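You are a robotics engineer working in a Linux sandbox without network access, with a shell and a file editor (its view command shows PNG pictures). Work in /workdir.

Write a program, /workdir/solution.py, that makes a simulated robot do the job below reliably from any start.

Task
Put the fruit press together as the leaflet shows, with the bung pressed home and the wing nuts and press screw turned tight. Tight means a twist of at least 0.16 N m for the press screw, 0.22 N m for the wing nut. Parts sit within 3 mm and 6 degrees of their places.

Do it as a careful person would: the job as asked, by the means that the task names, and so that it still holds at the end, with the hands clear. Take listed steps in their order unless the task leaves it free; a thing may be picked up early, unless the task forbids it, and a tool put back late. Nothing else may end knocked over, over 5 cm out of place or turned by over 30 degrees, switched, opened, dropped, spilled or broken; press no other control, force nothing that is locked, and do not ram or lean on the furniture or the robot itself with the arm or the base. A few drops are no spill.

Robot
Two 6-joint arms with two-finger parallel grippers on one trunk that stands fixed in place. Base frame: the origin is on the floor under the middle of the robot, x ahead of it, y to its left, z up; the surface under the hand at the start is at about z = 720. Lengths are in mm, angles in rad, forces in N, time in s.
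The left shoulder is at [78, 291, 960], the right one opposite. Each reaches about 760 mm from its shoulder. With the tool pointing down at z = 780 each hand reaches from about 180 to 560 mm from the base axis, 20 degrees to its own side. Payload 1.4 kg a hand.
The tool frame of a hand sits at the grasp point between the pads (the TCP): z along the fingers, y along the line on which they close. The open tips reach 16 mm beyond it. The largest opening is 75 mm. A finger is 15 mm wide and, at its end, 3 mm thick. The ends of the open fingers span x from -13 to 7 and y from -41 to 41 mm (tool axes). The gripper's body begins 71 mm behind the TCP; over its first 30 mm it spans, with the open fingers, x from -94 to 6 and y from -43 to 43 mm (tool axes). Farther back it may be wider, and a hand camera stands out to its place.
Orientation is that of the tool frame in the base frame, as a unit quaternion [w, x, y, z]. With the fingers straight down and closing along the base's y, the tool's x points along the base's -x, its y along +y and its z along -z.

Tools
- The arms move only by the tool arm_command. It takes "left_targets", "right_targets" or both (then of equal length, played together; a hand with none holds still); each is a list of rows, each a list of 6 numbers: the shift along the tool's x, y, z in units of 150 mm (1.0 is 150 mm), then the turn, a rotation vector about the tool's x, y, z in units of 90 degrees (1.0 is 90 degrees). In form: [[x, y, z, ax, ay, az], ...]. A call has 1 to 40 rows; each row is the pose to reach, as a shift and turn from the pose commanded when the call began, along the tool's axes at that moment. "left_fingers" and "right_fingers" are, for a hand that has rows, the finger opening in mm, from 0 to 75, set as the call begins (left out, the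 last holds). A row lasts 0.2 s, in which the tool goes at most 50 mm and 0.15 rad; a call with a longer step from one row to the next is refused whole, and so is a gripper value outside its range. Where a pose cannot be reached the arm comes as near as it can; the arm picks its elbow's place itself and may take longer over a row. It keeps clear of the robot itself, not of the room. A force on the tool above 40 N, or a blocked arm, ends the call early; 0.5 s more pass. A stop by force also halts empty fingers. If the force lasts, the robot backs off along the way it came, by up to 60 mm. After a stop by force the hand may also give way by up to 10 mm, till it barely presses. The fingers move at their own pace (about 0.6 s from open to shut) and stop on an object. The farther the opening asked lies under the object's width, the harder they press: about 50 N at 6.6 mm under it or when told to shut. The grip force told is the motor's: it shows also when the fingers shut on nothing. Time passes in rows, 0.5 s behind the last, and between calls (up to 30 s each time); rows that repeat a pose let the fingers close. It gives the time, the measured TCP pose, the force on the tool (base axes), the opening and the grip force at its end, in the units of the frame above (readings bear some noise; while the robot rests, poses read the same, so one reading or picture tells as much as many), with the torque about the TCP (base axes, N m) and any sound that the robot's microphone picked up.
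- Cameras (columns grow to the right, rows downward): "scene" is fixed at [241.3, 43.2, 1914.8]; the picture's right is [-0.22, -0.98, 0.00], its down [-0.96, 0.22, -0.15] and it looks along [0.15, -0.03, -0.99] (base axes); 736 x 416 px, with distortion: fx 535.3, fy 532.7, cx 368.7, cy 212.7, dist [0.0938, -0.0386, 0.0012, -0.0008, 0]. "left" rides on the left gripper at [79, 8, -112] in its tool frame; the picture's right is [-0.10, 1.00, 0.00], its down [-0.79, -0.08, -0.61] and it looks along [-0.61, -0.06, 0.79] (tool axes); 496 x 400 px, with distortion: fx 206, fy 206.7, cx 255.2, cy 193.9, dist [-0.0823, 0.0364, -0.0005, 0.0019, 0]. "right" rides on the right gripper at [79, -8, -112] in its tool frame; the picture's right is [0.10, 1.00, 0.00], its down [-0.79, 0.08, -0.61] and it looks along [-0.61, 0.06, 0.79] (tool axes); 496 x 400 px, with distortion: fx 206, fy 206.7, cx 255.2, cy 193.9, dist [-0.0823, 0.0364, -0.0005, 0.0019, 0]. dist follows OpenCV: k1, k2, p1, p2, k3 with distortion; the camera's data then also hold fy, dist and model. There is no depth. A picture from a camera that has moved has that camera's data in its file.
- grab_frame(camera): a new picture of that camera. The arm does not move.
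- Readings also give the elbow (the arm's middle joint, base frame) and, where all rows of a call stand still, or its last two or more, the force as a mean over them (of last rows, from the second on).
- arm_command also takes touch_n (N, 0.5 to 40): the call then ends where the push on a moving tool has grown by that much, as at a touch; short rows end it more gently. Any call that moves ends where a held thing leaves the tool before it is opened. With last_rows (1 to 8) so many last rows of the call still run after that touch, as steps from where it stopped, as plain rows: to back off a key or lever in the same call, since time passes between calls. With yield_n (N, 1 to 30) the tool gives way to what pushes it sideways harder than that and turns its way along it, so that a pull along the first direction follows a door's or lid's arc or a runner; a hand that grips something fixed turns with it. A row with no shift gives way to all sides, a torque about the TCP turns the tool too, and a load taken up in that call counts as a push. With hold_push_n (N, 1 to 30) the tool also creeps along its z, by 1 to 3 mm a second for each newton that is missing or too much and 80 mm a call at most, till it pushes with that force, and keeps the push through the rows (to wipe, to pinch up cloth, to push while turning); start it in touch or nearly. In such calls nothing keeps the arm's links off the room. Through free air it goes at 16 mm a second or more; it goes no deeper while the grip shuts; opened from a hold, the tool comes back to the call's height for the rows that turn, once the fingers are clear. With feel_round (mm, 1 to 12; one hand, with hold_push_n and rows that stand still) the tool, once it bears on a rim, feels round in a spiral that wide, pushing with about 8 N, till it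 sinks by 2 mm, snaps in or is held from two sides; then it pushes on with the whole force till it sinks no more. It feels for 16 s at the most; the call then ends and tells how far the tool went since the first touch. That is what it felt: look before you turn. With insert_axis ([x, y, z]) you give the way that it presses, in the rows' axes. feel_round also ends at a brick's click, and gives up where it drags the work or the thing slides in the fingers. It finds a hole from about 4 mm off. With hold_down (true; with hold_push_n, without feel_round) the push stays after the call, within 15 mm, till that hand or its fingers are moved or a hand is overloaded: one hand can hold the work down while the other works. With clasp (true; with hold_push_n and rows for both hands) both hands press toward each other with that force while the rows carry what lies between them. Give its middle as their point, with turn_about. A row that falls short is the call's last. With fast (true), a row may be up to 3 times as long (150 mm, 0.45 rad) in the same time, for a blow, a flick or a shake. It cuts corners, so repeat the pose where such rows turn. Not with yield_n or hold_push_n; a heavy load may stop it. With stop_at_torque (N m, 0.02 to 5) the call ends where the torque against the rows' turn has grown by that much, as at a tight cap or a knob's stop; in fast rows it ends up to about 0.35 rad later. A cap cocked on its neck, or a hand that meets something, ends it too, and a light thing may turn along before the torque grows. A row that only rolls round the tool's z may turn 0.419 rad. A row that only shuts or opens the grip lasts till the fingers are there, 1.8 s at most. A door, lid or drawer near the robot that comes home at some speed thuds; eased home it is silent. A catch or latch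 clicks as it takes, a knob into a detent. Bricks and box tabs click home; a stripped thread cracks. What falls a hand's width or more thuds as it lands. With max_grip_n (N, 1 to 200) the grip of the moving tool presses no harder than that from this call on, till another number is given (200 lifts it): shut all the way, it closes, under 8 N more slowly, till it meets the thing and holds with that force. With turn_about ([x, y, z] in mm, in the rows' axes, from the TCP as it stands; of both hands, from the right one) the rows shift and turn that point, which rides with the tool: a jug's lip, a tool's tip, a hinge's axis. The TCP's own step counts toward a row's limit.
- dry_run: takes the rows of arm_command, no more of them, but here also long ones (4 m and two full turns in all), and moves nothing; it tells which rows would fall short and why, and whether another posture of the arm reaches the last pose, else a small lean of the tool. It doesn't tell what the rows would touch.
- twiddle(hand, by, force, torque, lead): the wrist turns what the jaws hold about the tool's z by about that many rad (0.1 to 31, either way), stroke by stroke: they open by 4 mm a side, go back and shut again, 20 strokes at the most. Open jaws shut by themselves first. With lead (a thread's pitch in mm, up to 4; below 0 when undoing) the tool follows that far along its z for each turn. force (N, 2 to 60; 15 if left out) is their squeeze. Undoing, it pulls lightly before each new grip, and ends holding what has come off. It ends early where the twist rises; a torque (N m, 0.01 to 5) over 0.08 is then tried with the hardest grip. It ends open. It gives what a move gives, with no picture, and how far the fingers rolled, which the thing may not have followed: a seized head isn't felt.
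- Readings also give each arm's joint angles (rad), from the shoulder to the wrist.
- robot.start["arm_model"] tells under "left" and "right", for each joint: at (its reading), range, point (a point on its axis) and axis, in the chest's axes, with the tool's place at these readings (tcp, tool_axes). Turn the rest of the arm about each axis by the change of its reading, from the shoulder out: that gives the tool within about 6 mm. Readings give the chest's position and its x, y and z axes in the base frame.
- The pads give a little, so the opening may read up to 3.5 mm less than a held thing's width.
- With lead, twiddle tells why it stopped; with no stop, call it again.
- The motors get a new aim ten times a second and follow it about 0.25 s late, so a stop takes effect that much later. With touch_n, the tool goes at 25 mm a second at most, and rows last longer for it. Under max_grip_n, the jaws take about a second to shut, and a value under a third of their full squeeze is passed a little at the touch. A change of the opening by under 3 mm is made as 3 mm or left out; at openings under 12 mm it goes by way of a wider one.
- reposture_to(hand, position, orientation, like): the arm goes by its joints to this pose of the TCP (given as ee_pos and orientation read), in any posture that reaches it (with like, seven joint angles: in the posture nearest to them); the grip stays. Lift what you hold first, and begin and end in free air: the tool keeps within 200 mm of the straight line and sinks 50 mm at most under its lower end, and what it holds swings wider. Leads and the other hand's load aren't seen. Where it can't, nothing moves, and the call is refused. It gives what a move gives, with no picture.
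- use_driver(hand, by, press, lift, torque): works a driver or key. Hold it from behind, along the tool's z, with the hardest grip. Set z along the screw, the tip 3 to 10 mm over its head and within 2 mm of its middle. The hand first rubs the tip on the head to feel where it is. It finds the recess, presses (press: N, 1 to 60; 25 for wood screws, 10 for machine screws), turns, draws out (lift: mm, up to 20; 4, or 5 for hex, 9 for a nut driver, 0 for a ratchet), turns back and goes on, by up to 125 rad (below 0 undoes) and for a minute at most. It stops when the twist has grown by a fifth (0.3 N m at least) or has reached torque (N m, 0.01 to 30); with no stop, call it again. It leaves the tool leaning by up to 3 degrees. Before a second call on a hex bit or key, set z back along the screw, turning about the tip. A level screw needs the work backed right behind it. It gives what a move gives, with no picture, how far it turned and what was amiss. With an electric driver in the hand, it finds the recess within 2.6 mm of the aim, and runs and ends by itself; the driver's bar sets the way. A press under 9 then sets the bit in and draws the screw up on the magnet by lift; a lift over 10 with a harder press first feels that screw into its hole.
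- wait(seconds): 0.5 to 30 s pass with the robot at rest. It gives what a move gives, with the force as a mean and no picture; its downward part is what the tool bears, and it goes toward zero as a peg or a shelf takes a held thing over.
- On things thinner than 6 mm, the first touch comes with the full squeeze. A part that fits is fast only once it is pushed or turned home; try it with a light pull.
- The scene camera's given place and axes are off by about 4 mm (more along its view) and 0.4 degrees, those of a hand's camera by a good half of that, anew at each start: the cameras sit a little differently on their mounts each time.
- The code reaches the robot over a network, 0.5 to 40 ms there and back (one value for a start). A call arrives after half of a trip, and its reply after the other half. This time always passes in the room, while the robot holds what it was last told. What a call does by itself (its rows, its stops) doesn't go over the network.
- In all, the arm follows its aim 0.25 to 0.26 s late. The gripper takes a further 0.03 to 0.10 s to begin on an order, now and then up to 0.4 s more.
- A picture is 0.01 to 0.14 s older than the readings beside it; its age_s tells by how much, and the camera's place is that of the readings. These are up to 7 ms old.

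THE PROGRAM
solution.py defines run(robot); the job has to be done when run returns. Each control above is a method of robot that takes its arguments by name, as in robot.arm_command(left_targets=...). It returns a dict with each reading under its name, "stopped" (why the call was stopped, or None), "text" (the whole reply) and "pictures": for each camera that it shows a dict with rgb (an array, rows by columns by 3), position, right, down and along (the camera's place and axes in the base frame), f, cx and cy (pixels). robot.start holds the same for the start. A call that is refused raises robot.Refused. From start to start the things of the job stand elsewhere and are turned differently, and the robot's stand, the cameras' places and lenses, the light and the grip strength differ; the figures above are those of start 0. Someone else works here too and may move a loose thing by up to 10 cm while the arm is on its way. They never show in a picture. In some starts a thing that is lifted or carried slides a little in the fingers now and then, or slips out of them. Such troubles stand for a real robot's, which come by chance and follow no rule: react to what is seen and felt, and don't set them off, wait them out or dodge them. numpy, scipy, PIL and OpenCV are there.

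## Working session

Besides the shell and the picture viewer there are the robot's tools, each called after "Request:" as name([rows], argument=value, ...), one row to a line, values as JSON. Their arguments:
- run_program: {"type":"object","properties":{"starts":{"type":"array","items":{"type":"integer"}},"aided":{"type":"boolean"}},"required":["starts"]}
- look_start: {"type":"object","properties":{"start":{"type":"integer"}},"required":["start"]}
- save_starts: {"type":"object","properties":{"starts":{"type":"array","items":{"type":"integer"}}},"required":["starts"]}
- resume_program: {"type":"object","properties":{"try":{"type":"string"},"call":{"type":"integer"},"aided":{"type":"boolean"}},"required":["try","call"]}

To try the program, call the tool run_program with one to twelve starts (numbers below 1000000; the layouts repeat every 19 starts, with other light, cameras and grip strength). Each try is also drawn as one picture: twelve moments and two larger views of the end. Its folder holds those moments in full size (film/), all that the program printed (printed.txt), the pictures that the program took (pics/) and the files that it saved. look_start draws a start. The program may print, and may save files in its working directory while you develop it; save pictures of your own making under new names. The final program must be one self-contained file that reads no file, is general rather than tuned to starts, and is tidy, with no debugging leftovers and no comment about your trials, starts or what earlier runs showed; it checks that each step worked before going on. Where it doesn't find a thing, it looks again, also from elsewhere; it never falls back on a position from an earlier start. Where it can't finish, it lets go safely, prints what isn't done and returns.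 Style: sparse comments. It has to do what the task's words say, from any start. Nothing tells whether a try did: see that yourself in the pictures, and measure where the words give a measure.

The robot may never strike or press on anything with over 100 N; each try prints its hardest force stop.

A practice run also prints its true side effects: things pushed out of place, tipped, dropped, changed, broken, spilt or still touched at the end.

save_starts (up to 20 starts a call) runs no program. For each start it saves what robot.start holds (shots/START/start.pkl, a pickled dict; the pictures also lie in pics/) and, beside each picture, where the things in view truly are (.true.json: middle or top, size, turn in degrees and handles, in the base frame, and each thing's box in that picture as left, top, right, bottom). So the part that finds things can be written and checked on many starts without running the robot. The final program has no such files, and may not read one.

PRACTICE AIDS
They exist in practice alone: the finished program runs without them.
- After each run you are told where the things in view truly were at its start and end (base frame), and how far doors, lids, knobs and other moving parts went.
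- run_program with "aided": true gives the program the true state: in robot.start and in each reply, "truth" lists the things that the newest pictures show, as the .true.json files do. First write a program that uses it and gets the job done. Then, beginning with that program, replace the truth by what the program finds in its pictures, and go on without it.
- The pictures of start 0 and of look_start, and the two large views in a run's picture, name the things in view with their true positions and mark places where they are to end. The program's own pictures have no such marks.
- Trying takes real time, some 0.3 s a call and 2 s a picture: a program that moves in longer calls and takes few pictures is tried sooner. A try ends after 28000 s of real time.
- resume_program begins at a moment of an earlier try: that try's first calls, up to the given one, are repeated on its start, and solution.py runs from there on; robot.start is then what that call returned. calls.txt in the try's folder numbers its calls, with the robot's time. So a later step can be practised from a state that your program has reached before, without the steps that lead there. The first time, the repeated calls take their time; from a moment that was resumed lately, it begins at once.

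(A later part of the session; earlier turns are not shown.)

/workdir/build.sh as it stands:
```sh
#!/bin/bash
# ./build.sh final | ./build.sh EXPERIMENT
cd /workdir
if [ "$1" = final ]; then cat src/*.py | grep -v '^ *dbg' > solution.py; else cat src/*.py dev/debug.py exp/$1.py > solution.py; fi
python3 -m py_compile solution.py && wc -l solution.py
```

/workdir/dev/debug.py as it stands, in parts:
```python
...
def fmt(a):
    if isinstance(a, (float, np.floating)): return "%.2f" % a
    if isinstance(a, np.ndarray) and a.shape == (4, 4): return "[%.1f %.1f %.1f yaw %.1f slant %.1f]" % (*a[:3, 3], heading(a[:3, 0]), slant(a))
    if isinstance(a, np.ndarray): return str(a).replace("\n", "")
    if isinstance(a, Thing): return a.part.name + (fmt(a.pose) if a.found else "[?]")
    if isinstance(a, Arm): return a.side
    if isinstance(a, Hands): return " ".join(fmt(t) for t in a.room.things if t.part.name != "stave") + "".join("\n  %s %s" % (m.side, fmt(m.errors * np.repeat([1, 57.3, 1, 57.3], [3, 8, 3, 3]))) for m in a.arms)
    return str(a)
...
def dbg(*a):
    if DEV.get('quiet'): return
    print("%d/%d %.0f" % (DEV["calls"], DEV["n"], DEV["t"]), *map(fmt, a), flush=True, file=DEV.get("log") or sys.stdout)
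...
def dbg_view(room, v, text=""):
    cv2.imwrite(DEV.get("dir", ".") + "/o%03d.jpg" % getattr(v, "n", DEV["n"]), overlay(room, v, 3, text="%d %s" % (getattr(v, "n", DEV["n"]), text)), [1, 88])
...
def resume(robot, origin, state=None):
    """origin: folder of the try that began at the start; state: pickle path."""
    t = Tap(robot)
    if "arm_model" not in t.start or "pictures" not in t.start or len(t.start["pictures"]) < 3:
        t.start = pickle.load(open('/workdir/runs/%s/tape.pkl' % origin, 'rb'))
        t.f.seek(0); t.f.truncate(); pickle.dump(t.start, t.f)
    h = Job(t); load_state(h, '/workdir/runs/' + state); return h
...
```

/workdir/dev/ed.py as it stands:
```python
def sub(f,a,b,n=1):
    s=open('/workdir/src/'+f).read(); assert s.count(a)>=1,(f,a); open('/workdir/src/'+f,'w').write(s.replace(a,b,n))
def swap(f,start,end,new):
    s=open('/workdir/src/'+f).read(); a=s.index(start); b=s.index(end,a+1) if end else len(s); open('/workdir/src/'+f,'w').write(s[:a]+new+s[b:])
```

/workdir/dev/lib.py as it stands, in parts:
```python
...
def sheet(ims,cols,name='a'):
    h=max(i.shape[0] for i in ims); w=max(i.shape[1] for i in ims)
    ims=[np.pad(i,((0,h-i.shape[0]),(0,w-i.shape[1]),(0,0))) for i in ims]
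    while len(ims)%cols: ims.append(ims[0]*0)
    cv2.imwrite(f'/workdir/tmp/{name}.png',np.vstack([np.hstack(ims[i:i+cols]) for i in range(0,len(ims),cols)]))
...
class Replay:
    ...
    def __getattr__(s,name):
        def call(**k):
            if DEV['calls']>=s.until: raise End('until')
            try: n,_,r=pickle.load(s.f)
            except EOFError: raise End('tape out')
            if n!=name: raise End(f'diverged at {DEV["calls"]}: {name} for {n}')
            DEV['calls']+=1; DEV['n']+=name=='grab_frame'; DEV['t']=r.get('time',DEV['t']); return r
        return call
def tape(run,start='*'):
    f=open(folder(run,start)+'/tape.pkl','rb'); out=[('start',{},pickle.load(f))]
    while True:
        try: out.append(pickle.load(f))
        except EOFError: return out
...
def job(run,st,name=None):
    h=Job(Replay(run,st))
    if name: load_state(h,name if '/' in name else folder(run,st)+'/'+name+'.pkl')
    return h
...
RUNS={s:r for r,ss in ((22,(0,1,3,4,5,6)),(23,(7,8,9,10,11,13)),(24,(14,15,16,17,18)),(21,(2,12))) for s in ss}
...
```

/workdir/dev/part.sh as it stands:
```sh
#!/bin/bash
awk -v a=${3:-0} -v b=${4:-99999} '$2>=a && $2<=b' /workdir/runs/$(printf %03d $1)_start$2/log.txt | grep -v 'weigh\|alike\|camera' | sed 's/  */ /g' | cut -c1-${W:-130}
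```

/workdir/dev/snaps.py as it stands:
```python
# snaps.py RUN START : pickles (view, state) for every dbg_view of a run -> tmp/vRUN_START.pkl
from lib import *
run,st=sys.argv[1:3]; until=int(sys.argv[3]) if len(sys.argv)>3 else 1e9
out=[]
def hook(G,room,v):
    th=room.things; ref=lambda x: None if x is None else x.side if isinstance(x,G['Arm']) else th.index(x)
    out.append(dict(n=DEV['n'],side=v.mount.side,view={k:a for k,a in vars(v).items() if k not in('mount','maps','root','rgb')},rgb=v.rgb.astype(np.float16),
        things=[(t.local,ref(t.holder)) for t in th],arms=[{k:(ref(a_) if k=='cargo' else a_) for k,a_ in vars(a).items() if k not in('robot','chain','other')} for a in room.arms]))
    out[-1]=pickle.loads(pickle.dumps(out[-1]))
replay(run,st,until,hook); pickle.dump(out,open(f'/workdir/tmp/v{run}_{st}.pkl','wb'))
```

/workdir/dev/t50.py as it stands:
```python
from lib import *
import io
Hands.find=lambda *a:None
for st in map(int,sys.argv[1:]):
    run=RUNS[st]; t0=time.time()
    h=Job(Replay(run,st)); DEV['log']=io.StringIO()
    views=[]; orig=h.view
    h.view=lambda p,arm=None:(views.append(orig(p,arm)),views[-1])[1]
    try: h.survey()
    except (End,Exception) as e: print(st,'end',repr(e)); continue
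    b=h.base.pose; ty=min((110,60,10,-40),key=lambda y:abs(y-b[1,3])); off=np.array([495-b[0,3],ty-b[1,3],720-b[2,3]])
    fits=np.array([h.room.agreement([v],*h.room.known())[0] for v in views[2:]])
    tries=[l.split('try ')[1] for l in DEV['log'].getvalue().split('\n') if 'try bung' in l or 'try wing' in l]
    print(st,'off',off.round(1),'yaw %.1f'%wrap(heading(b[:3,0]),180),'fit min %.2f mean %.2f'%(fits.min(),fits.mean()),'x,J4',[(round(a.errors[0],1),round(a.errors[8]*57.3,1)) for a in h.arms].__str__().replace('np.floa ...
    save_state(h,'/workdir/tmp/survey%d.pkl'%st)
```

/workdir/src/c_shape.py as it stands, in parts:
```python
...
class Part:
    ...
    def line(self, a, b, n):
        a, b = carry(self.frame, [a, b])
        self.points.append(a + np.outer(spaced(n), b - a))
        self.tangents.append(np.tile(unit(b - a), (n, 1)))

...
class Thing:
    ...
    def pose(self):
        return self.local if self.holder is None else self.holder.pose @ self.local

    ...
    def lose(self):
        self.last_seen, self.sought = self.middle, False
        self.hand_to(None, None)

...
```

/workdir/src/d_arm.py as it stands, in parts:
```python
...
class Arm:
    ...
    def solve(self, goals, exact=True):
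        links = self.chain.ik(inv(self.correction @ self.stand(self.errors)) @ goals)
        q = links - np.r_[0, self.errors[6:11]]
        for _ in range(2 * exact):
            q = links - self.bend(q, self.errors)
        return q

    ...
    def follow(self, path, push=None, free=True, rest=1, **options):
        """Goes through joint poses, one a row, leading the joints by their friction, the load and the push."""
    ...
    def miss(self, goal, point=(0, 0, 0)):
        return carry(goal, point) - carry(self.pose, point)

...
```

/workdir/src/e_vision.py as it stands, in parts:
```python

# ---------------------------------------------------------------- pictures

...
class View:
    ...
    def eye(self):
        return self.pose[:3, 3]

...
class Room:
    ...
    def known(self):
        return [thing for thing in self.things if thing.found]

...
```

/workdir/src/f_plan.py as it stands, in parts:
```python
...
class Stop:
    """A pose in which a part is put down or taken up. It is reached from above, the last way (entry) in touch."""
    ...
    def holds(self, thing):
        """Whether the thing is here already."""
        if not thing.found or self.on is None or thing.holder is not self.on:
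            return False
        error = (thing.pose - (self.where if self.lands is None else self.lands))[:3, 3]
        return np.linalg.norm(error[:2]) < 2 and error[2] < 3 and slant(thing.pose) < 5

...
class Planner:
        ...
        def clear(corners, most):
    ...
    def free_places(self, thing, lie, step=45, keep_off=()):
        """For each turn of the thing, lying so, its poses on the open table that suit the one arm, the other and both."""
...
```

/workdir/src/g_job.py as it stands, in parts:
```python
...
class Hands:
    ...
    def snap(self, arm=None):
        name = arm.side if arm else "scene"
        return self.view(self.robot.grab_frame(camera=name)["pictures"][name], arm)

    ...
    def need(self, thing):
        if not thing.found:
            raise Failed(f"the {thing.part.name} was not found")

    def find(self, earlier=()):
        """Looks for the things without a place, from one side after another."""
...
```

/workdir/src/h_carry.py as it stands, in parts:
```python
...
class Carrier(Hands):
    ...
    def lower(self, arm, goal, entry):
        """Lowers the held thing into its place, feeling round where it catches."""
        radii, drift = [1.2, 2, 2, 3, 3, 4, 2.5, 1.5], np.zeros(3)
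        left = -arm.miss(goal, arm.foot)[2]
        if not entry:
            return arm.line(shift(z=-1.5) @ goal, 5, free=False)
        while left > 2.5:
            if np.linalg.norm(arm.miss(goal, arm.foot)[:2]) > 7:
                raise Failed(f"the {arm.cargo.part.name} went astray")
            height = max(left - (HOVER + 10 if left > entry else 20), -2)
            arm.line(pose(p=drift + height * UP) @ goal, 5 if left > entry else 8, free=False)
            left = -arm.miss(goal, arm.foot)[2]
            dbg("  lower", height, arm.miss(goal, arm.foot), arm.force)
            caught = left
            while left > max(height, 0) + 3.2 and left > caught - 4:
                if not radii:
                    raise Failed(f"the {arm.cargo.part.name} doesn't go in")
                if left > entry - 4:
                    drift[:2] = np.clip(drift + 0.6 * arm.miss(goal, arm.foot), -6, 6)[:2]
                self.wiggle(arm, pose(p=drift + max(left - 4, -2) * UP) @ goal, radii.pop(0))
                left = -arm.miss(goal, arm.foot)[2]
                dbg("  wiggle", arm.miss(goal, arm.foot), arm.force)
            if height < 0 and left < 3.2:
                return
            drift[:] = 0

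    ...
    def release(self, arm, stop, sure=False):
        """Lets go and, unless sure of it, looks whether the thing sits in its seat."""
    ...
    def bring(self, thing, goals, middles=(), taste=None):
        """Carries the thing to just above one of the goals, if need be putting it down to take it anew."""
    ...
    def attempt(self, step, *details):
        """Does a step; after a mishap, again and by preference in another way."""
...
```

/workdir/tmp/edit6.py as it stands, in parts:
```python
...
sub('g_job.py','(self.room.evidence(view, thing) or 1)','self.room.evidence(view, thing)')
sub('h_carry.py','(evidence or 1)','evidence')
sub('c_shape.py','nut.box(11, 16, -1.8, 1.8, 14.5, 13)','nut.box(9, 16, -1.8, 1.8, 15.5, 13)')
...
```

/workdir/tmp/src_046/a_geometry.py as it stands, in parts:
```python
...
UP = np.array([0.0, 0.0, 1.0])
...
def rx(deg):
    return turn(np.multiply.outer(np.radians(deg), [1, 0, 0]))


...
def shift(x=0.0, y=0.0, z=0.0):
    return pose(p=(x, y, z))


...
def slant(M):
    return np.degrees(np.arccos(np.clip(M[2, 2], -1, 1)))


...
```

```bash
cd /workdir; mkdir -p tmp/old; cp tmp/survey*.pkl tmp/old/; cd dev; (python3 t50.py 0 1 2 3 4 5 6 7 8 9 > ../tmp/a.txt &  python3 t50.py 10 11 12 13 14 15 16 17 18 > ../tmp/b.txt; wait); cat ../tmp/a.txt ../tmp/b.txt; python3 - <<'E'
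from lib import *
for st in range(19):
    a=job(RUNS[st],st,'/workdir/tmp/survey%d.pkl'%st); b=job(RUNS[st],st,'/workdir/tmp/old/survey%d.pkl'%st)
    d=[min(np.linalg.norm(t.middle-u.middle) for u in b.room.known() if u.part.name==t.part.name) if t.found else -1 for t in (a.bung,*a.nuts)]
    print(st,np.round(d,1),[fmt(t) for t in (a.bung,*a.nuts)] if max(np.abs(d))>.9 else '')
E
```

```text
0 off [0.1 2.3 0.2] yaw -0.1 fit min 0.55 mean 0.62 x,J4 [((8.0), (2.1)), ((-3.5), (-0.9))] [] 19s
1 off [ 0.1  0.3 -0.3] yaw 0.1 fit min 0.53 mean 0.65 x,J4 [((-9.5), (-2.3)), ((-4.4), (-1.1))] [] 19s
2 off [ 0.6 -0.4 -0.1] yaw 0.0 fit min 0.65 mean 0.70 x,J4 [((9.4), (2.5)), ((13.5), (3.1))] [] 22s
3 off [-0.  -0.3 -0.5] yaw 0.1 fit min 0.67 mean 0.71 x,J4 [((1.2), (0.3)), ((7.9), (1.8))] [] 20s
4 off [ 0.3 -1.1 -0.5] yaw 0.0 fit min 0.63 mean 0.68 x,J4 [((7.4), (1.7)), ((-8.8), (-2.3))] [] 18s
5 off [ 1.   0.2 -0.7] yaw 0.2 fit min 0.56 mean 0.60 x,J4 [((-6.5), (-1.3)), ((10.3), (2.3))] [] 21s
6 off [ 0.5  0.1 -0.4] yaw -0.1 fit min 0.66 mean 0.72 x,J4 [((13.7), (3.4)), ((-2.5), (-0.8))] [] 21s
7 off [ 1.4 -2.  -0.1] yaw 0.1 fit min 0.64 mean 0.69 x,J4 [((-5.7), (-1.4)), ((15.1), (3.6))] [] 27s
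8 off [ 2.7  0.1 -0.4] yaw 0.0 fit min 0.65 mean 0.69 x,J4 [((1.5), (0.6)), ((-13.9), (-2.7))] [] 17s
9 off [ 0.3 -0.3 -0.4] yaw 0.2 fit min 0.55 mean 0.67 x,J4 [((6.2), (1.5)), ((6.6), (1.4))] [] 24s
10 off [ 0.9 -0.1 -0. ] yaw 0.1 fit min 0.58 mean 0.65 x,J4 [((-13.9), (-3.1)), ((-0.0), (-0.1))] [] 19s
11 off [ 0.   0.  -0.4] yaw -0.0 fit min 0.68 mean 0.72 x,J4 [((-5.1), (-1.5)), ((-7.3), (-1.7))] [] 20s
12 off [ 1.1 -1.  -0.4] yaw -0.1 fit min 0.56 mean 0.65 x,J4 [((2.7), (0.5)), ((-5.2), (-0.9))] [] 19s
13 off [-1.2  0.2 -0.3] yaw -0.2 fit min 0.63 mean 0.68 x,J4 [((1.1), (-0.3)), ((17.8), (4.2))] [] 22s
14 off [ 2.7 -0.9 -0.4] yaw 0.1 fit min 0.63 mean 0.68 x,J4 [((-9.1), (-1.7)), ((-13.6), (-3.1))] [] 16s
15 off [-0.2  0.6 -0.4] yaw -0.1 fit min 0.55 mean 0.65 x,J4 [((-2.0), (-0.7)), ((-2.3), (-0.4))] [] 23s
16 off [ 1.6  0.3 -0.2] yaw -0.1 fit min 0.63 mean 0.70 x,J4 [((3.6), (0.7)), ((0.9), (0.4))] [] 21s
17 off [-0.8 -0.9 -0.3] yaw 0.1 fit min 0.64 mean 0.68 x,J4 [((6.0), (1.4)), ((11.8), (2.4))] [] 21s
18 off [-0.6  1.1  0.4] yaw -0.2 fit min 0.59 mean 0.66 x,J4 [((6.7), (1.3)), ((25.9), (6.4))] [] 20s
0 [0.  0.  0.1] 
1 [0.1 0.  0.4] 
2 [0.  0.  0.2] 
3 [0.4 0.  0. ] 
4 [0. 0. 0.] 
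5 [0.  0.4 0.1] 
6 [0.  0.  0.3] 
7 [0. 0. 0.] 
8 [0.  0.  0.2] 
9 [0.  0.  0.1] 
10 [0. 0. 0.] 
11 [0.2 0.1 0. ] 
12 [1. 0. 0.] ['bung[734.6 -236.3 729.2 yaw 134.6 slant 90.0]', 'wing nut[363.5 -411.4 728.6 yaw -176.6 slant 90.0]', 'wing nut[726.9 -108.3 728.3 yaw -101.5 slant 90.0]']
13 [0.4 0.  0. ] 
14 [0. 0. 0.] 
15 [0.  0.1 0. ] 
16 [0.6 0.1 0. ] 
17 [2.6 0.  0. ] ['bung[594.3 62.7 729.0 yaw 10.5 slant 89.8]', 'wing nut[492.1 -349.6 728.5 yaw -56.8 slant 90.0]', 'wing nut[391.4 -161.8 728.7 yaw 151.2 slant 90.0]']
18 [0.  0.  0.2] 
```

```bash
cd /workdir; cat > exp/e11.py <<'E'

def peek(h, arm, tag):
    v = h.snap(arm); dbg_view(h.room, v, tag)
def run(robot):
    h = resume(robot, ORIGIN, ORIGIN + '/s15.pkl'); P = h.planner; part = h.nuts[0].part
    hub, tips = part.holds[:2], part.holds[2:]; rng = np.random.default_rng(1)
    def use(holds): part.holds = holds; P.grasps.clear()
    def stand(nut):
        use(hub); h.need(nut)
        if slant(nut.resting) < 10: return
        goals = [Stop(place @ pose(rx(lean), 8.4 * np.sin(np.radians(abs(lean))) * UP), lands=place, spare=4.5)
                 for place in P.free_places(nut, np.eye(4)) for lean in (-30, 30)]
        dbg('STAND', nut)
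        arm, stop, goal = h.bring(nut, goals)
        h.lower(arm, goal, 0); dbg('  down', arm.miss(goal, arm.foot)); peek(h, arm, 'down')
        back = h.back_out
        def spy(a, t): peek(h, a, 'open'); back(a, t); peek(h, a, 'out')
        h.back_out = spy
        try: h.release(arm, stop)
        finally: del h.back_out
        was = nut.pose; nut.lose(); h.find(); dbg('RESULT', nut, 'meant', was)
    def lay(nut):
        use(tips); h.need(nut)
        if slant(nut.resting) > 10: return
        goals = [Stop(shift(z=rng.choice([0, 4, 15])) @ p, spare=12) for a in (65, 90) for p in P.free_places(nut, pose(rx(a)), 60)]
        h.place(nut, goals); nut.lose(); h.find(); dbg('LAID', nut)
    for i in range(12):
        nut = h.nuts[i % 2]
        try:
            h.attempt(lay, nut); h.attempt(stand, nut)
        except Failed as e: dbg('GAVE UP', e)
ORIGIN = '048_start1'
E
./build.sh e11
```

```text
2674 solution.py
```

Request:
resume_program(try="048_start1", call=547)

```text
start 1: the program ran to its end; ended at 1747 s after 524 calls; force stops 0; side effects: none; picture: runs/050_start1/film.png
truly, at the start (base frame, mm): strainer disc middle [347.0, 308.0, 730.0], turned 49.0 degrees; basket cage middle [499.0, 201.0, 756.0], turned -90.0 degrees; stave middle [496.0, -232.0, 773.0], turned 0.0 degrees; stave middle [496.0, -274.0, 773.0], turned 0.0 degrees; stave middle [496.0, -316.0, 773.0], turned 0.0 degrees; stave middle [496.0, -358.0, 773.0], turned 0.0 degrees; stave middle [540.0, -232.0, 773.0], turned 0.0 degrees; stave middle [540.0, -274.0, 773.0], turned 0.0 degrees; stave middle [540.0, -316.0, 773.0], turned 0.0 degrees; stave middle [540.0, -358.0, 773.0], turned 0.0 degrees; stave middle [584.0, -232.0, 773.0],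 turned 0.0 degrees; stave middle [584.0, -274.0, 773.0], turned 0.0 degrees; stave middle [584.0, -316.0, 773.0], turned 0.0 degrees; stave middle [584.0, -358.0, 773.0], turned 0.0 degrees; press ram middle [335.0, 114.0, 764.0], turned -90.0 degrees; cross beam middle [409.0, -171.0, 733.0], turned -65.0 degrees
truly, at the end (base frame, mm): strainer disc middle [495.0, -40.0, 756.0], turned 53.0 degrees; basket cage middle [495.0, -40.0, 782.0], turned -90.0 degrees; stave middle [480.0, -94.0, 795.0], turned -105.0 degrees; stave middle [441.0, -25.0, 795.0], turned -15.0 degrees; stave middle [481.0, 14.0, 795.0], turned -75.0 degrees; stave middle [510.0, 14.0, 795.0], turned 75.0 degrees; stave middle [549.0, -54.0, 795.0], turned -15.0 degrees; stave middle [534.0, -80.0, 795.0], turned -45.0 degrees; stave middle [455.0, -1.0, 795.0], turned -45.0 degrees; stave middle [509.0, -94.0, 795.0], turned -75.0 degrees; stave middle [535.0, 0.0, 795.0], turned 45.0 degrees; stave middle [456.0, -79.0, 795.0], turned 45.0 degrees; stave middle [441.0, -54.0, 795.0], turned 15.0 degrees; stave middle [549.0, -25.0, 795.0], turned 15.0 degrees; press ram middle [494.0, -40.0, 810.0], turned -90.0 degrees; cross beam middle [409.0, -171.0, 733.0], turned -65.0 degrees
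```

```bash
cd /workdir; grep  "RESULT\|  down\|plan wing\|  gap\|LAID\|STAND\|FAILED\|GAVE\|STOPPED" runs/050_start1/log.txt | sed 's/wing nut//g; s/  */ /g; s/carries/c/; s/tilts//' | cut -c1-135
```

```text
547/121 887 STAND [293.8 -225.9 729.0 yaw 151.6 slant 90.0]
547/121 887 plan 3.42 c 1 right  (hd -28 tilt 7) (hd -0 tilt 5) width 11 to [400.0 290.1 724.2 yaw 180.0 slant 30.0]
554/123 902 gap 10.30 11 [-0.6 -1.29 -0.2 ]
559/124 914 down [-3.36 -2.04 -3.8 ]
571/129 932 RESULT [404.4 287.5 720.1 yaw -2.2 slant 0.0] meant [404.5 291.7 720.0 yaw 180.0 slant 0.0]
571/129 932 STAND [334.7 -346.8 728.8 yaw 21.2 slant 90.0]
571/129 932 plan 3.21 c 1 right  (hd 30 tilt 50) (hd 75 tilt 50) width 24.63 to [310.4 54.3 728.4 yaw 66.2 slant 90.0]
583/131 953 gap 15.40 24.63 [-0.55 -0.25 3.25]
594/133 979 plan 3.35 c 1 left  (hd 54 tilt 0) (hd -0 tilt 0) width 11 to [340.0 110.1 724.2 yaw 0.0 slant 30.0]
603/135 994 gap 10.60 11 [-0.71 -0.44 -0.66]
608/136 1005 down [-0.41 1.02 -1.45]
619/141 1018 RESULT [341.2 110.9 720.0 yaw -8.3 slant 0.0] meant [340.6 109.3 720.0 yaw 0.0 slant 0.0]
619/141 1018 plan 2.15 c 1 left  (hd 88 tilt -30) (hd -90 tilt 35) width 40 to [340.0 20.6 742.6 yaw 180.0 slant 65.0]
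628/143 1031 gap 38.80 40 [-0.63 0.01 -0.4 ]
640/146 1054 LAID [338.9 37.1 733.7 yaw 179.2 slant 125.0]
640/146 1054 STAND [338.9 37.1 733.7 yaw 179.2 slant 125.0]
640/146 1054 plan 3.66 c 1 left  (hd -1 tilt 0) (hd -45 tilt 0) width 11 to [400.0 290.1 724.2 yaw 135.0 slant 30.0]
648/148 1068 gap 10.60 11 [-0.28 1.38 1.49]
653/149 1080 down [-1.11 -1.54 -1.59]
664/154 1093 RESULT [401.3 288.8 720.0 yaw 144.9 slant 0.0] meant [401.5 291.4 720.0 yaw 135.0 slant 0.0]
664/154 1093 plan 2.15 c 1 left  (hd 82 tilt -30) (hd -30 tilt 35) width 40 to [348.2 85.3 742.6 yaw -120.0 slant 65.0]
673/156 1110 gap 38.80 40 [ 0.04 -0.76 0.75]
685/159 1132 LAID [331.8 96.5 733.2 yaw -121.1 slant 125.0]
685/159 1132 STAND [331.8 96.5 733.2 yaw -121.1 slant 125.0]
685/159 1132 plan 4.04 c 1 left  (hd 60 tilt -3) (hd -45 tilt 0) width 11 to [340.0 110.1 724.2 yaw 135.0 slant 30.0]
697/161 1150 gap 10.60 11 [-5.28 3.4 0.02]
702/162 1164 down [-1.18 -1.31 -2.73]
713/167 1177 RESULT [352.0 120.1 733.5 yaw 115.5 slant 125.0] meant [341.8 112.2 720.0 yaw 135.0 slant 0.0]
713/167 1177 plan 2.15 c 1 left  (hd 55 tilt 25) (hd -90 tilt -40) width 40 to [400.0 299.6 742.6 yaw 0.0 slant 65.0]
722/169 1190 gap 38.90 40 [0.4 0.82 1.12]
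734/172 1213 LAID [400.2 281.9 733.5 yaw -0.5 slant 125.0]
734/172 1213 STAND [400.2 281.9 733.5 yaw -0.5 slant 125.0]
734/172 1213 plan 3.71 c 1 left  (hd -0 tilt 0) (hd 45 tilt 0) width 11 to [400.0 290.1 724.2 yaw 45.0 slant 30.0]
742/174 1224 gap 10.60 11 [-0.03 -0.31 0.13]
747/175 1237 down [-0.4 1.15 -1.31]
758/180 1250 RESULT [411.2 279.4 733.4 yaw 60.8 slant 125.0] meant [400.5 288.3 720.0 yaw 45.0 slant 0.0]
758/180 1250 STAND [352.0 120.1 733.5 yaw 115.5 slant 125.0]
758/180 1250 plan 5.19 c 1 left  (hd -64 tilt 10) (hd -45 tilt 10) width 11 to [340.0 110.1 724.2 yaw 135.0 slant 30.0]
770/182 1269 gap 10.60 11 [-0.98 -0.4 -0.71]
775/183 1281 down [ 0.22 0.06 -0.83]
786/188 1293 RESULT [347.4 117.6 733.5 yaw 116.2 slant 125.0] meant [339.7 109.8 720.0 yaw 135.0 slant 0.0]
786/188 1293 STAND [411.2 279.4 733.4 yaw 60.8 slant 125.0]
786/188 1293 plan 2.00 c 1 left  (hd 60 tilt -10) (hd 60 tilt -10) width 23.29 to [392.4 294.1 734.2 yaw 60.8 slant 125.0]
796/190 1309 gap 15.80 23.29 [1.2 1.47 0.35]
806/192 1328 plan 3.35 c 1 left  (hd 67 tilt -12) (hd 45 tilt 0) width 11 to [400.0 290.1 724.2 yaw 45.0 slant 30.0]
813/194 1340 gap 10.60 11 [ 1.22 0.1 -0.66]
814/194 1341 STOPPED stopped in row 5 (left hand): the held thing left the tool; the commanded pose is now the measured one []
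818/194 1345 FAILED the arm was stopped
822/196 1350 STAND [384.6 276.4 728.5 yaw 65.6 slant 89.8]
822/196 1350 plan 3.35 c 1 left  (hd 65 tilt 19) (hd 45 tilt 0) width 11 to [400.0 290.1 724.2 yaw 45.0 slant 30.0]
829/198 1359 gap 10.60 11 [-0.26 -0.75 0.23]
834/199 1370 down [ 0.21 1.08 -1.07]
845/204 1383 RESULT [411.4 279.2 733.4 yaw 64.9 slant 125.0] meant [399.9 289.4 720.0 yaw 45.0 slant 0.0]
845/204 1383 STAND [347.4 117.6 733.5 yaw 116.2 slant 125.0]
845/204 1383 plan 5.03 c 1 left  (hd -63 tilt 9) (hd -45 tilt 10) width 11 to [340.0 110.1 724.2 yaw 135.0 slant 30.0]
856/206 1401 gap 10.60 11 [ 0.21 0.5 -1.11]
861/207 1413 down [-1.4 0.04 -1.99]
872/212 1425 RESULT [339.0 106.5 720.0 yaw 132.5 slant 0.0] meant [341.1 109.9 720.0 yaw 135.0 slant 0.0]
872/212 1425 STAND [411.4 279.2 733.4 yaw 64.9 slant 125.0]
872/212 1425 plan 2.00 c 1 left  (hd 67 tilt -15) (hd 67 tilt -15) width 23.81 to [392.1 293.6 733.9 yaw 64.9 slant 125.0]
881/214 1441 gap 14.10 23.81 [-0.88 0.24 -0.41]
891/216 1457 plan 3.35 c 1 left  (hd 71 tilt -12) (hd 45 tilt 0) width 11 to [400.0 290.1 724.2 yaw 45.0 slant 30.0]
899/218 1467 gap 10.60 11 [ 0.1 0.06 -0.97]
904/219 1477 down [-0.02 1.26 -0.65]
915/224 1490 RESULT [397.5 291.4 720.0 yaw 33.2 slant 0.0] meant [400.1 288.4 720.0 yaw 45.0 slant 0.0]
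915/224 1490 plan 2.15 c 1 left  (hd -137 tilt -20) (hd 30 tilt 45) width 40 to [348.2 114.9 742.6 yaw -60.0 slant 65.0]
924/226 1509 gap 38.80 40 [ 0.42 -0.28 0.6 ]
936/229 1532 LAID [334.8 107.6 733.4 yaw -58.4 slant 125.1]
936/229 1532 STAND [334.8 107.6 733.4 yaw -58.4 slant 125.1]
936/229 1532 plan 3.91 c 1 left  (hd -55 tilt 6) (hd -0 tilt 0) width 11 to [340.0 110.1 724.2 yaw 0.0 slant 30.0]
947/231 1549 gap 10.50 11 [-2.59 1.23 -0.99]
952/232 1562 down [-0.59 1.56 -1.45]
963/237 1574 RESULT [342.9 110.1 720.0 yaw -9.5 slant 0.0] meant [340.4 108.1 720.0 yaw 0.0 slant 0.0]
963/237 1574 plan 2.15 c 1 left  (hd -57 tilt 35) (hd -90 tilt -30) width 40 to [400.0 299.6 727.6 yaw 0.0 slant 65.0]
972/239 1590 gap 38.90 40 [-0.91 0.83 2.03]
984/242 1610 LAID [398.4 287.7 733.5 yaw -0.4 slant 125.0]
984/242 1610 STAND [398.4 287.7 733.5 yaw -0.4 slant 125.0]
984/242 1610 plan 3.71 c 1 left  (hd -0 tilt 1) (hd 45 tilt 0) width 11 to [400.0 290.1 724.2 yaw 45.0 slant 30.0]
995/244 1626 gap 10.60 11 [-0.47 -1.31 -0.79]
1000/245 1638 down [-0.59 0.34 -1.12]
1011/250 1651 RESULT [411.4 278.5 733.5 yaw 60.0 slant 125.0] meant [400.9 290.5 720.0 yaw 45.0 slant 0.0]
1011/250 1651 plan 2.15 c 1 left  (hd 80 tilt -30) (hd -90 tilt 35) width 40 to [340.0 100.6 731.6 yaw 180.0 slant 65.0]
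1017/252 1661 gap 38.90 40 [-0.55 -0.03 -0.58]
1019/252 1665 STOPPED stopped in row 6 (left hand): the held thing left the tool; the commanded pose is now the measured one []
1023/252 1669 FAILED the arm was stopped
1026/254 1672 plan 2.17 c 1 left  (hd -64 tilt 50) (hd 30 tilt -15) width 40 to [331.8 105.3 727.6 yaw 120.0 slant 65.0]
1035/256 1689 gap 38.80 40 [-2.45 1.22 1.48]
1047/259 1712 LAID [340.1 112.0 733.5 yaw 113.5 slant 125.0]
1047/259 1712 STAND [340.1 112.0 733.5 yaw 113.5 slant 125.0]
1047/259 1712 plan 5.13 c 1 left  (hd -66 tilt 8) (hd -45 tilt 10) width 11 to [340.0 110.1 724.2 yaw 135.0 slant 30.0]
1055/261 1723 gap 10.50 11 [-0.69 0.11 -0. ]
1060/262 1735 down [-0.66 0.92 -1.45]
1071/267 1747 RESULT [342.1 116.8 728.4 yaw 115.0 slant 89.9] meant [341.0 109.0 720.0 yaw 135.0 slant 0.0]
```

```bash
cd /workdir/dev; RES=1 python3 - <<'E'
from lib import *
n=121; ims={}
want=[150,151,152,176,177,178,184,185,186,200,201,202,246,247,248,220,221,222]
for name,k,r in tape(50,1)[1:]:
    if name=='grab_frame':
        n+=1
        if n in want:
            im=r['pictures'][k['camera']]['rgb'][::-1,::-1,::-1][175:285,175:305]
            im=(255*(im/255.)**.6).astype(np.uint8)
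            im=cv2.resize(np.ascontiguousarray(im),None,fx=2.3,fy=2.3,interpolation=cv2.INTER_CUBIC); cv2.putText(im,'%d'%(n),(3,18),0,.6,(0,255,255),1); ims[n]=im
sheet([ims[n] for n in want if n in ims],6)
E
W=150 ./part.sh 50 1 1230 1245 | grep -v try
```

```text
745/175 1232 in hand [-0.21 0.06 0.04 -0.01 -0.64 0.28] 0.34 0.45 36
746/175 1236 settled [ 0.54 0.7 -0.1 ]
747/175 1237 down [-0.4 1.15 -1.31]
751/177 1239 back out 18
756/179 1245 FIND? wing nut[412.2 278.2 733.5 yaw 60.1 slant 125.0]
```

View /workdir/tmp/a.png

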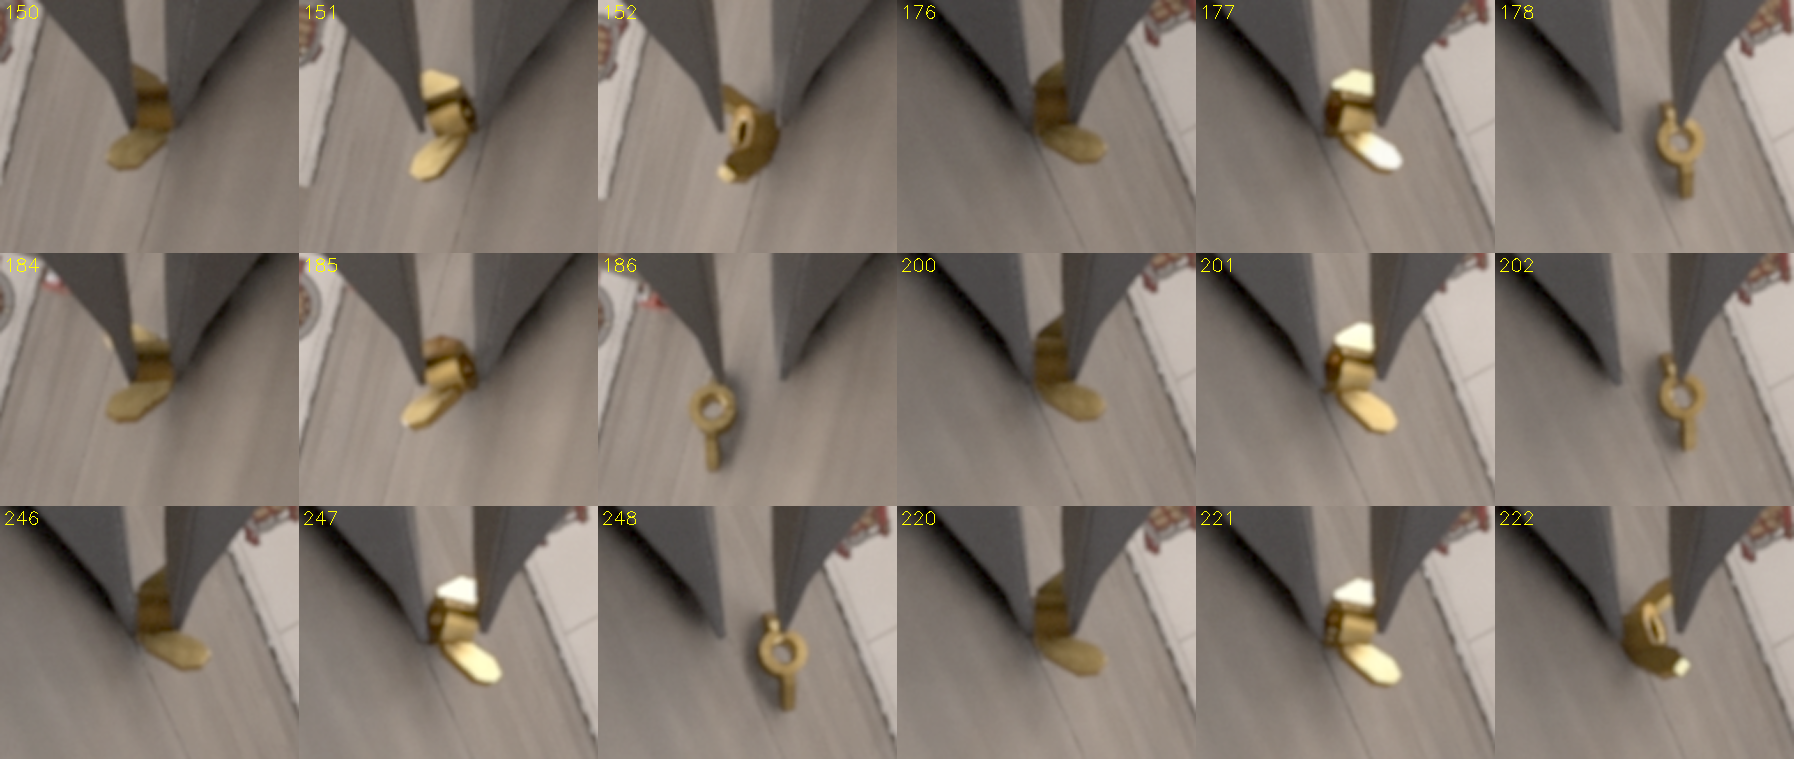

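```bash
cd /workdir; PYTHONPATH=dev python3 - <<'E'
from ed import *
sub('h_carry.py','''            return arm.line(shift(z=-1.5) @ goal, 5, free=False)
''','''            arm.line(goal, 5, free=False)
            return arm.follow(arm.solve(pose(p=np.outer([-2, -4, -6], UP)) @ goal), (arm.foot, -0.5 * UP), False, 2)
''')
E
sed -i "s/ORIGIN = '048_start1'/ORIGIN = '048_start2'/" exp/e11.py; ./build.sh e11; grep -n "SAVE 15" runs/048_start2/log.txt
```

```text
2675 solution.py
513:512/106 856 SAVE 15 press ram
```

Request:
resume_program(try="048_start2", call=512)

```text
start 2: the program ran to its end; ended at 1908 s after 647 calls; force stops 0; side effects: none; picture: runs/051_start2/film.png
truly, at the start (base frame, mm): strainer disc middle [354.0, 331.0, 730.0], turned -166.0 degrees; basket cage middle [514.0, 386.0, 756.0], turned -174.0 degrees; stave middle [496.0, -132.0, 773.0], turned 0.0 degrees; stave middle [496.0, -174.0, 773.0], turned 0.0 degrees; stave middle [496.0, -216.0, 773.0], turned 0.0 degrees; stave middle [496.0, -258.0, 773.0], turned 0.0 degrees; stave middle [540.0, -132.0, 773.0], turned 0.0 degrees; stave middle [540.0, -174.0, 773.0], turned 0.0 degrees; stave middle [540.0, -216.0, 773.0], turned 0.0 degrees; stave middle [540.0, -258.0, 773.0], turned 0.0 degrees; stave middle [584.0, -132.0, 773.0], turned 0.0 degrees; stave middle [584.0, -174.0, 773.0], turned 0.0 degrees; stave middle [584.0, -216.0, 773.0], turned 0.0 degrees; stave middle [584.0, -258.0, 773.0], turned 0.0 degrees; press ram middle [403.0, 135.0, 764.0], turned 87.0 degrees; cross beam middle [283.0, 48.0, 733.0], turned -88.0 degrees
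truly, at the end (base frame, mm): basket cage middle [496.0, 60.0, 782.0], turned -90.0 degrees; stave middle [480.0, 5.0, 795.0], turned -105.0 degrees; stave middle [441.0, 75.0, 795.0], turned -15.0 degrees; stave middle [480.0, 114.0, 795.0], turned -75.0 degrees; stave middle [510.0, 6.0, 795.0], turned -75.0 degrees; stave middle [549.0, 45.0, 795.0], turned -15.0 degrees; stave middle [510.0, 114.0, 795.0], turned 75.0 degrees; stave middle [535.0, 20.0, 795.0], turned -45.0 degrees; stave middle [455.0, 100.0, 795.0], turned -45.0 degrees; stave middle [535.0, 100.0, 795.0], turned 45.0 degrees; stave middle [455.0, 20.0, 795.0], turned 45.0 degrees; stave middle [549.0, 74.0, 795.0], turned 15.0 degrees; stave middle [441.0, 46.0, 795.0], turned 15.0 degrees; press ram middle [496.0, 58.0, 810.0], turned 88.0 degrees; cross beam middle [342.0, -72.0, 733.0], turned -89.0 degrees; wing nut middle [402.0, 432.0, 727.0], turned 154.0 degrees
```

```bash
cd /workdir; grep  "RESULT\|  down\|plan wing\|  gap\|LAID\|STAND\|FAILED\|GAVE\|STOPPED\|MAKE" runs/051_start2/log.txt | sed 's/wing nut//g; s/  */ /g; s/carries/c/; s/tilts//' | grep -v "width 40\|gap 3[89]\|LAID" | cut -c1-125
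```

```text
512/106 856 STAND [425.2 -87.5 728.7 yaw 110.9 slant 90.0]
512/106 856 plan 3.86 c 1 right  (hd -69 tilt 1) (hd -45 tilt 0) width 11 to [400.0 290.1 724.2 yaw 135.0 slant 30.0]
520/108 872 gap 10.40 11 [ 0.11 0.74 -1.33]
526/109 886 down [-1.13 -5.58 -6.43]
537/114 903 RESULT [409.8 293.5 728.4 yaw 134.1 slant 90.0] meant [401.1 296.8 720.0 yaw 135.0 slant 0.0]
537/114 903 STAND [446.5 -373.4 728.5 yaw -120.1 slant 90.0]
537/114 903 plan 3.93 c 1 right  (hd -120 tilt 1) (hd 45 tilt 0) width 11 to [360.0 -129.9 724.2 yaw 45.0 slant 30.0]
537/114 903 plan 3.93 c 1 right  (hd -120 tilt 1) (hd 45 tilt 0) width 11 to [360.0 -129.9 724.2 yaw 45.0 slant 30.0]
537/114 903 plan 3.93 c 1 right  (hd -120 tilt 1) (hd 45 tilt 0) width 11 to [360.0 -129.9 724.2 yaw 45.0 slant 30.0]
537/114 903 MAKE WAY cross beam[281.9 47.9 720.4 yaw 91.9 slant 0.0]
548/116 919 gap 31.60 32 [ 0.49 -0.02 -0.67]
558/117 936 plan 3.93 c 1 right  (hd -120 tilt 1) (hd 45 tilt 0) width 11 to [360.0 -129.9 724.2 yaw 45.0 slant 30.0]
558/117 936 plan 3.93 c 1 right  (hd -120 tilt 1) (hd 45 tilt 0) width 11 to [360.0 -129.9 724.2 yaw 45.0 slant 30.0]
558/117 936 plan 3.93 c 1 right  (hd -120 tilt 1) (hd 45 tilt 0) width 11 to [360.0 -129.9 724.2 yaw 45.0 slant 30.0]
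558/117 936 MAKE WAY cross beam[341.3 -69.9 720.0 yaw 91.9 slant 0.0]
565/119 945 gap 31.60 32 [ 0.69 1.34 -2.06]
575/120 962 plan 3.93 c 1 right  (hd -120 tilt 1) (hd 45 tilt 0) width 11 to [360.0 -129.9 724.2 yaw 45.0 slant 30.0]
575/120 962 plan 3.93 c 1 right  (hd -120 tilt 1) (hd 45 tilt 0) width 11 to [360.0 -129.9 724.2 yaw 45.0 slant 30.0]
575/120 962 plan 3.93 c 1 right  (hd -120 tilt 1) (hd 45 tilt 0) width 11 to [360.0 -129.9 724.2 yaw 45.0 slant 30.0]
575/120 962 MAKE WAY cross beam[339.7 -70.5 720.0 yaw 91.9 slant 0.0]
585/122 974 gap 31.60 32 [ 0.25 1.07 -1.57]
595/123 991 plan 3.93 c 1 right  (hd -120 tilt 1) (hd 45 tilt 0) width 11 to [360.0 -129.9 724.2 yaw 45.0 slant 30.0]
595/123 991 plan 3.93 c 1 right  (hd -120 tilt 1) (hd 45 tilt 0) width 11 to [360.0 -129.9 724.2 yaw 45.0 slant 30.0]
595/123 991 plan 3.93 c 1 right  (hd -120 tilt 1) (hd 45 tilt 0) width 11 to [360.0 -129.9 724.2 yaw 45.0 slant 30.0]
595/123 991 MAKE WAY cross beam[342.0 -70.4 720.0 yaw 91.9 slant 0.0]
602/125 1000 gap 31.60 32 [ 0.44 0.9 -1.16]
612/126 1017 plan 3.93 c 1 right  (hd -120 tilt 1) (hd 45 tilt 0) width 11 to [360.0 -129.9 724.2 yaw 45.0 slant 30.0]
612/126 1017 plan 3.93 c 1 right  (hd -120 tilt 1) (hd 45 tilt 0) width 11 to [360.0 -129.9 724.2 yaw 45.0 slant 30.0]
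612/126 1017 plan 3.93 c 1 right  (hd -120 tilt 1) (hd 45 tilt 0) width 11 to [360.0 -129.9 724.2 yaw 45.0 slant 30.0]
612/126 1017 MAKE WAY cross beam[340.5 -72.1 720.0 yaw 91.9 slant 0.0]
619/128 1033 gap 31.90 32 [-0.4 -0.12 -1.52]
629/129 1049 plan 3.93 c 1 right  (hd -120 tilt 1) (hd 45 tilt 0) width 11 to [360.0 -129.9 724.2 yaw 45.0 slant 30.0]
629/129 1049 plan 3.93 c 1 right  (hd -120 tilt 1) (hd 45 tilt 0) width 11 to [360.0 -129.9 724.2 yaw 45.0 slant 30.0]
629/129 1049 plan 3.93 c 1 right  (hd -120 tilt 1) (hd 45 tilt 0) width 11 to [360.0 -129.9 724.2 yaw 45.0 slant 30.0]
629/129 1049 MAKE WAY cross beam[341.5 -69.3 720.0 yaw 91.9 slant 0.0]
639/131 1068 gap 31.90 32 [ 0.88 -1.12 -0.38]
649/132 1085 plan 3.93 c 1 right  (hd -120 tilt 1) (hd 45 tilt 0) width 11 to [360.0 -129.9 724.2 yaw 45.0 slant 30.0]
649/132 1085 plan 3.93 c 1 right  (hd -120 tilt 1) (hd 45 tilt 0) width 11 to [360.0 -129.9 724.2 yaw 45.0 slant 30.0]
649/132 1085 plan 3.93 c 1 right  (hd -120 tilt 1) (hd 45 tilt 0) width 11 to [360.0 -129.9 724.2 yaw 45.0 slant 30.0]
649/132 1085 MAKE WAY cross beam[341.1 -70.5 720.0 yaw 91.9 slant 0.0]
656/134 1094 gap 31.60 32 [ 1.8 0.05 -1.1 ]
666/135 1111 FAILED the can't be taken the right way
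666/135 1111 STAND [446.5 -373.4 728.5 yaw -120.1 slant 90.0]
666/135 1111 plan 2.97 c 1 right  (hd 60 tilt 40) (hd 105 tilt 40) width 21.05 to [330.1 172.8 728.4 yaw -75.1 slant 90.0]
678/137 1133 gap 12.00 21.05 [0.76 1.13 2.11]
689/139 1161 plan 3.35 c 1 left  (hd -77 tilt -1) (hd 45 tilt 0) width 11 to [380.0 430.1 724.2 yaw 45.0 slant 30.0]
691/140 1163 FAILED the lies otherwise
691/140 1163 STAND [327.4 168.4 728.5 yaw -79.4 slant 90.0]
691/140 1163 plan 3.35 c 1 left  (hd -79 tilt -19) (hd 45 tilt 0) width 11 to [380.0 430.1 724.2 yaw 45.0 slant 30.0]
693/141 1166 FAILED the lies otherwise
693/141 1166 STAND [327.4 168.3 728.4 yaw -76.5 slant 90.0]
693/141 1166 plan 3.35 c 1 left  (hd -77 tilt 1) (hd 45 tilt 0) width 11 to [380.0 430.1 724.2 yaw 45.0 slant 30.0]
695/142 1169 FAILED the lies otherwise
695/142 1169 STAND [327.4 168.9 728.5 yaw -77.2 slant 90.0]
695/142 1169 plan 3.35 c 1 left  (hd -77 tilt -18) (hd 45 tilt 0) width 11 to [380.0 430.1 724.2 yaw 45.0 slant 30.0]
702/144 1179 gap 10.10 11 [-1.13 -0.19 -0.52]
708/145 1193 down [-3.72 -0.79 -0.71]
719/150 1206 RESULT [383.3 433.1 720.0 yaw 43.1 slant 0.0] meant [384.1 430.9 720.0 yaw 45.0 slant 0.0]
719/150 1206 STAND [409.8 293.5 728.4 yaw 134.1 slant 90.0]
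719/150 1206 plan 3.42 c 1 left  (hd -46 tilt -13) (hd -45 tilt 5) width 11 to [400.0 290.1 724.2 yaw 135.0 slant 30.0]
726/152 1217 gap 10.10 11 [ 0.56 -0.01 -0.8 ]
732/153 1229 down [-3.45 0.09 -1.94]
743/158 1242 RESULT [406.0 289.6 720.0 yaw 124.5 slant 0.0] meant [403.6 289.6 720.0 yaw 135.0 slant 0.0]
764/163 1282 STAND [380.8 423.9 733.8 yaw -1.5 slant 125.0]
764/163 1282 plan 3.63 c 1 left  (hd -1 tilt 0) (hd 45 tilt 0) width 11 to [380.0 430.1 724.2 yaw 45.0 slant 30.0]
772/165 1296 gap 10.60 11 [-0.89 -1.83 0.15]
778/166 1310 down [-1.8 -0.67 -0.65]
789/171 1322 RESULT [390.4 416.9 733.5 yaw 17.2 slant 125.0] meant [382.0 430.7 720.0 yaw 45.0 slant 0.0]
811/176 1357 STAND [401.4 273.2 733.6 yaw 178.2 slant 125.0]
811/176 1357 plan 3.68 c 1 left  (hd -2 tilt 0) (hd -45 tilt 0) width 11 to [400.0 270.1 724.2 yaw 135.0 slant 30.0]
820/178 1370 gap 10.40 11 [-0.2 0.77 -0.51]
826/179 1384 down [-2.35 -0.33 -0.85]
837/184 1397 RESULT [404.1 267.4 720.0 yaw 136.6 slant 0.0] meant [402.9 270.2 720.0 yaw 135.0 slant 0.0]
837/184 1397 STAND [390.4 416.9 733.5 yaw 17.2 slant 125.0]
837/184 1397 plan 3.71 c 1 left  (hd 18 tilt 1) (hd 45 tilt 0) width 11 to [380.0 410.1 724.2 yaw 45.0 slant 30.0]
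846/186 1411 gap 11.80 11 [-2.4 -0.11 0.27]
852/187 1424 down [-1.81 -0.14 -0.69]
863/192 1437 RESULT [391.8 405.1 728.4 yaw 69.4 slant 89.0] meant [381.8 410.0 720.0 yaw 45.0 slant 0.0]
887/197 1476 STAND [340.1 212.1 733.6 yaw 177.7 slant 124.9]
887/197 1476 plan 3.68 c 1 left  (hd -2 tilt -1) (hd -45 tilt 0) width 11 to [400.0 270.1 724.2 yaw 135.0 slant 30.0]
895/199 1488 gap 11.50 11 [-2.62 0.77 1.13]
901/200 1502 down [-2.1 -0.23 -0.11]
912/205 1514 RESULT [414.6 281.6 733.6 yaw 119.9 slant 125.0] meant [402.3 271.2 720.0 yaw 135.0 slant 0.0]
912/205 1514 STAND [391.8 405.1 728.4 yaw 69.4 slant 89.0]
912/205 1514 plan 3.35 c 1 left  (hd 70 tilt -12) (hd 45 tilt 0) width 11 to [380.0 410.1 724.2 yaw 45.0 slant 30.0]
918/207 1527 gap 10.40 11 [-0.18 0.97 -1.03]
924/208 1539 down [-1.73 -0.12 -0.29]
935/213 1551 RESULT [380.5 412.2 720.0 yaw 36.9 slant 0.0] meant [381.8 410.3 720.0 yaw 45.0 slant 0.0]
935/213 1551 STAND [414.6 281.6 733.6 yaw 119.9 slant 125.0]
935/213 1551 plan 2.00 c 1 left  (hd -60 tilt -0) (hd -60 tilt -0) width 23.09 to [392.6 265.8 733.6 yaw 119.9 slant 125.0]
941/215 1562 gap 19.30 23.09 [-0.15 0.21 -0.99]
951/217 1579 plan 2.01 c 1 left  (hd -60 tilt 0) (hd -60 tilt 0) width 21.68 to [390.8 265.1 728.4 yaw 118.4 slant 90.0]
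959/219 1592 gap 13.70 21.68 [ 1.18 -0.06 2.87]
960/219 1595 STOPPED stopped in row 9 (left hand): the held thing left the tool; the commanded pose is now the measured one [
964/219 1598 FAILED the arm was stopped
968/221 1603 STAND [385.2 249.3 728.3 yaw -17.0 slant 90.0]
968/221 1603 plan 3.35 c 1 left  (hd -17 tilt 4) (hd -0 tilt 0) width 11 to [340.0 210.1 724.2 yaw 0.0 slant 30.0]
977/223 1616 gap 10.40 11 [-0.82 0.28 -0.67]
983/224 1628 down [-1.6 1.8 -0.72]
994/229 1641 RESULT [343.1 212.6 720.0 yaw -2.1 slant 0.0] meant [342.0 208.0 720.0 yaw 0.0 slant 0.0]
1015/234 1677 STAND [403.0 333.8 733.6 yaw -178.3 slant 125.0]
1015/234 1677 plan 4.77 c 1 left  (hd 2 tilt -0) (hd -45 tilt 0) width 11 to [400.0 330.1 724.2 yaw 135.0 slant 30.0]
1024/236 1690 gap 10.60 11 [-0.89 -0.54 0.02]
1030/237 1704 down [-3.14 -0.27 -0.26]
1041/242 1716 RESULT [405.2 327.6 720.1 yaw 150.4 slant 0.0] meant [403.1 330.3 720.0 yaw 135.0 slant 0.0]
1064/247 1753 STAND [342.3 206.3 733.6 yaw 2.8 slant 125.0]
1064/247 1753 plan 5.06 c 1 left  (hd 3 tilt 10) (hd -45 tilt 10) width 11 to [320.0 170.1 724.2 yaw -45.0 slant 30.0]
1074/249 1767 STOPPED stopped in row 1 (left hand): the arm was blocked (forearm on something outside); the commanded pose is
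1078/249 1771 FAILED the arm was stopped
1079/249 1774 STAND [340.7 205.9 733.6 yaw 3.1 slant 125.0]
1079/249 1774 plan 5.11 c 1 right  (hd -177 tilt 0) (hd -45 tilt 0) width 11 to [340.0 210.1 724.2 yaw 135.0 slant 30.0]
1082/250 1784 FAILED the lies otherwise
1083/250 1786 STAND [346.0 234.1 728.4 yaw -1.4 slant 90.5]
1083/250 1786 plan 3.44 c 1 left  (hd -1 tilt -9) (hd 45 tilt 0) width 11 to [360.0 210.1 724.2 yaw 45.0 slant 30.0]
1093/252 1805 gap 10.40 11 [ 1.75 -0.3 1.14]
1099/253 1818 down [-2.71 1.15 -0.19]
1110/258 1830 RESULT [362.6 210.1 720.0 yaw 31.6 slant 0.0] meant [362.6 209.1 720.0 yaw 45.0 slant 0.0]
1131/263 1866 STAND [402.5 330.9 733.6 yaw 179.1 slant 125.0]
1131/263 1866 plan 3.76 c 1 left  (hd -2 tilt 1) (hd -45 tilt 0) width 11 to [380.0 410.1 724.2 yaw 135.0 slant 30.0]
1142/265 1881 gap 10.40 11 [-0.32 0.49 -0.01]
1148/266 1895 down [-4.02 -1.29 -1.87]
1159/271 1908 RESULT [397.8 424.4 733.6 yaw 153.9 slant 125.0] meant [384.4 411.6 720.0 yaw 135.0 slant 0.0]
```

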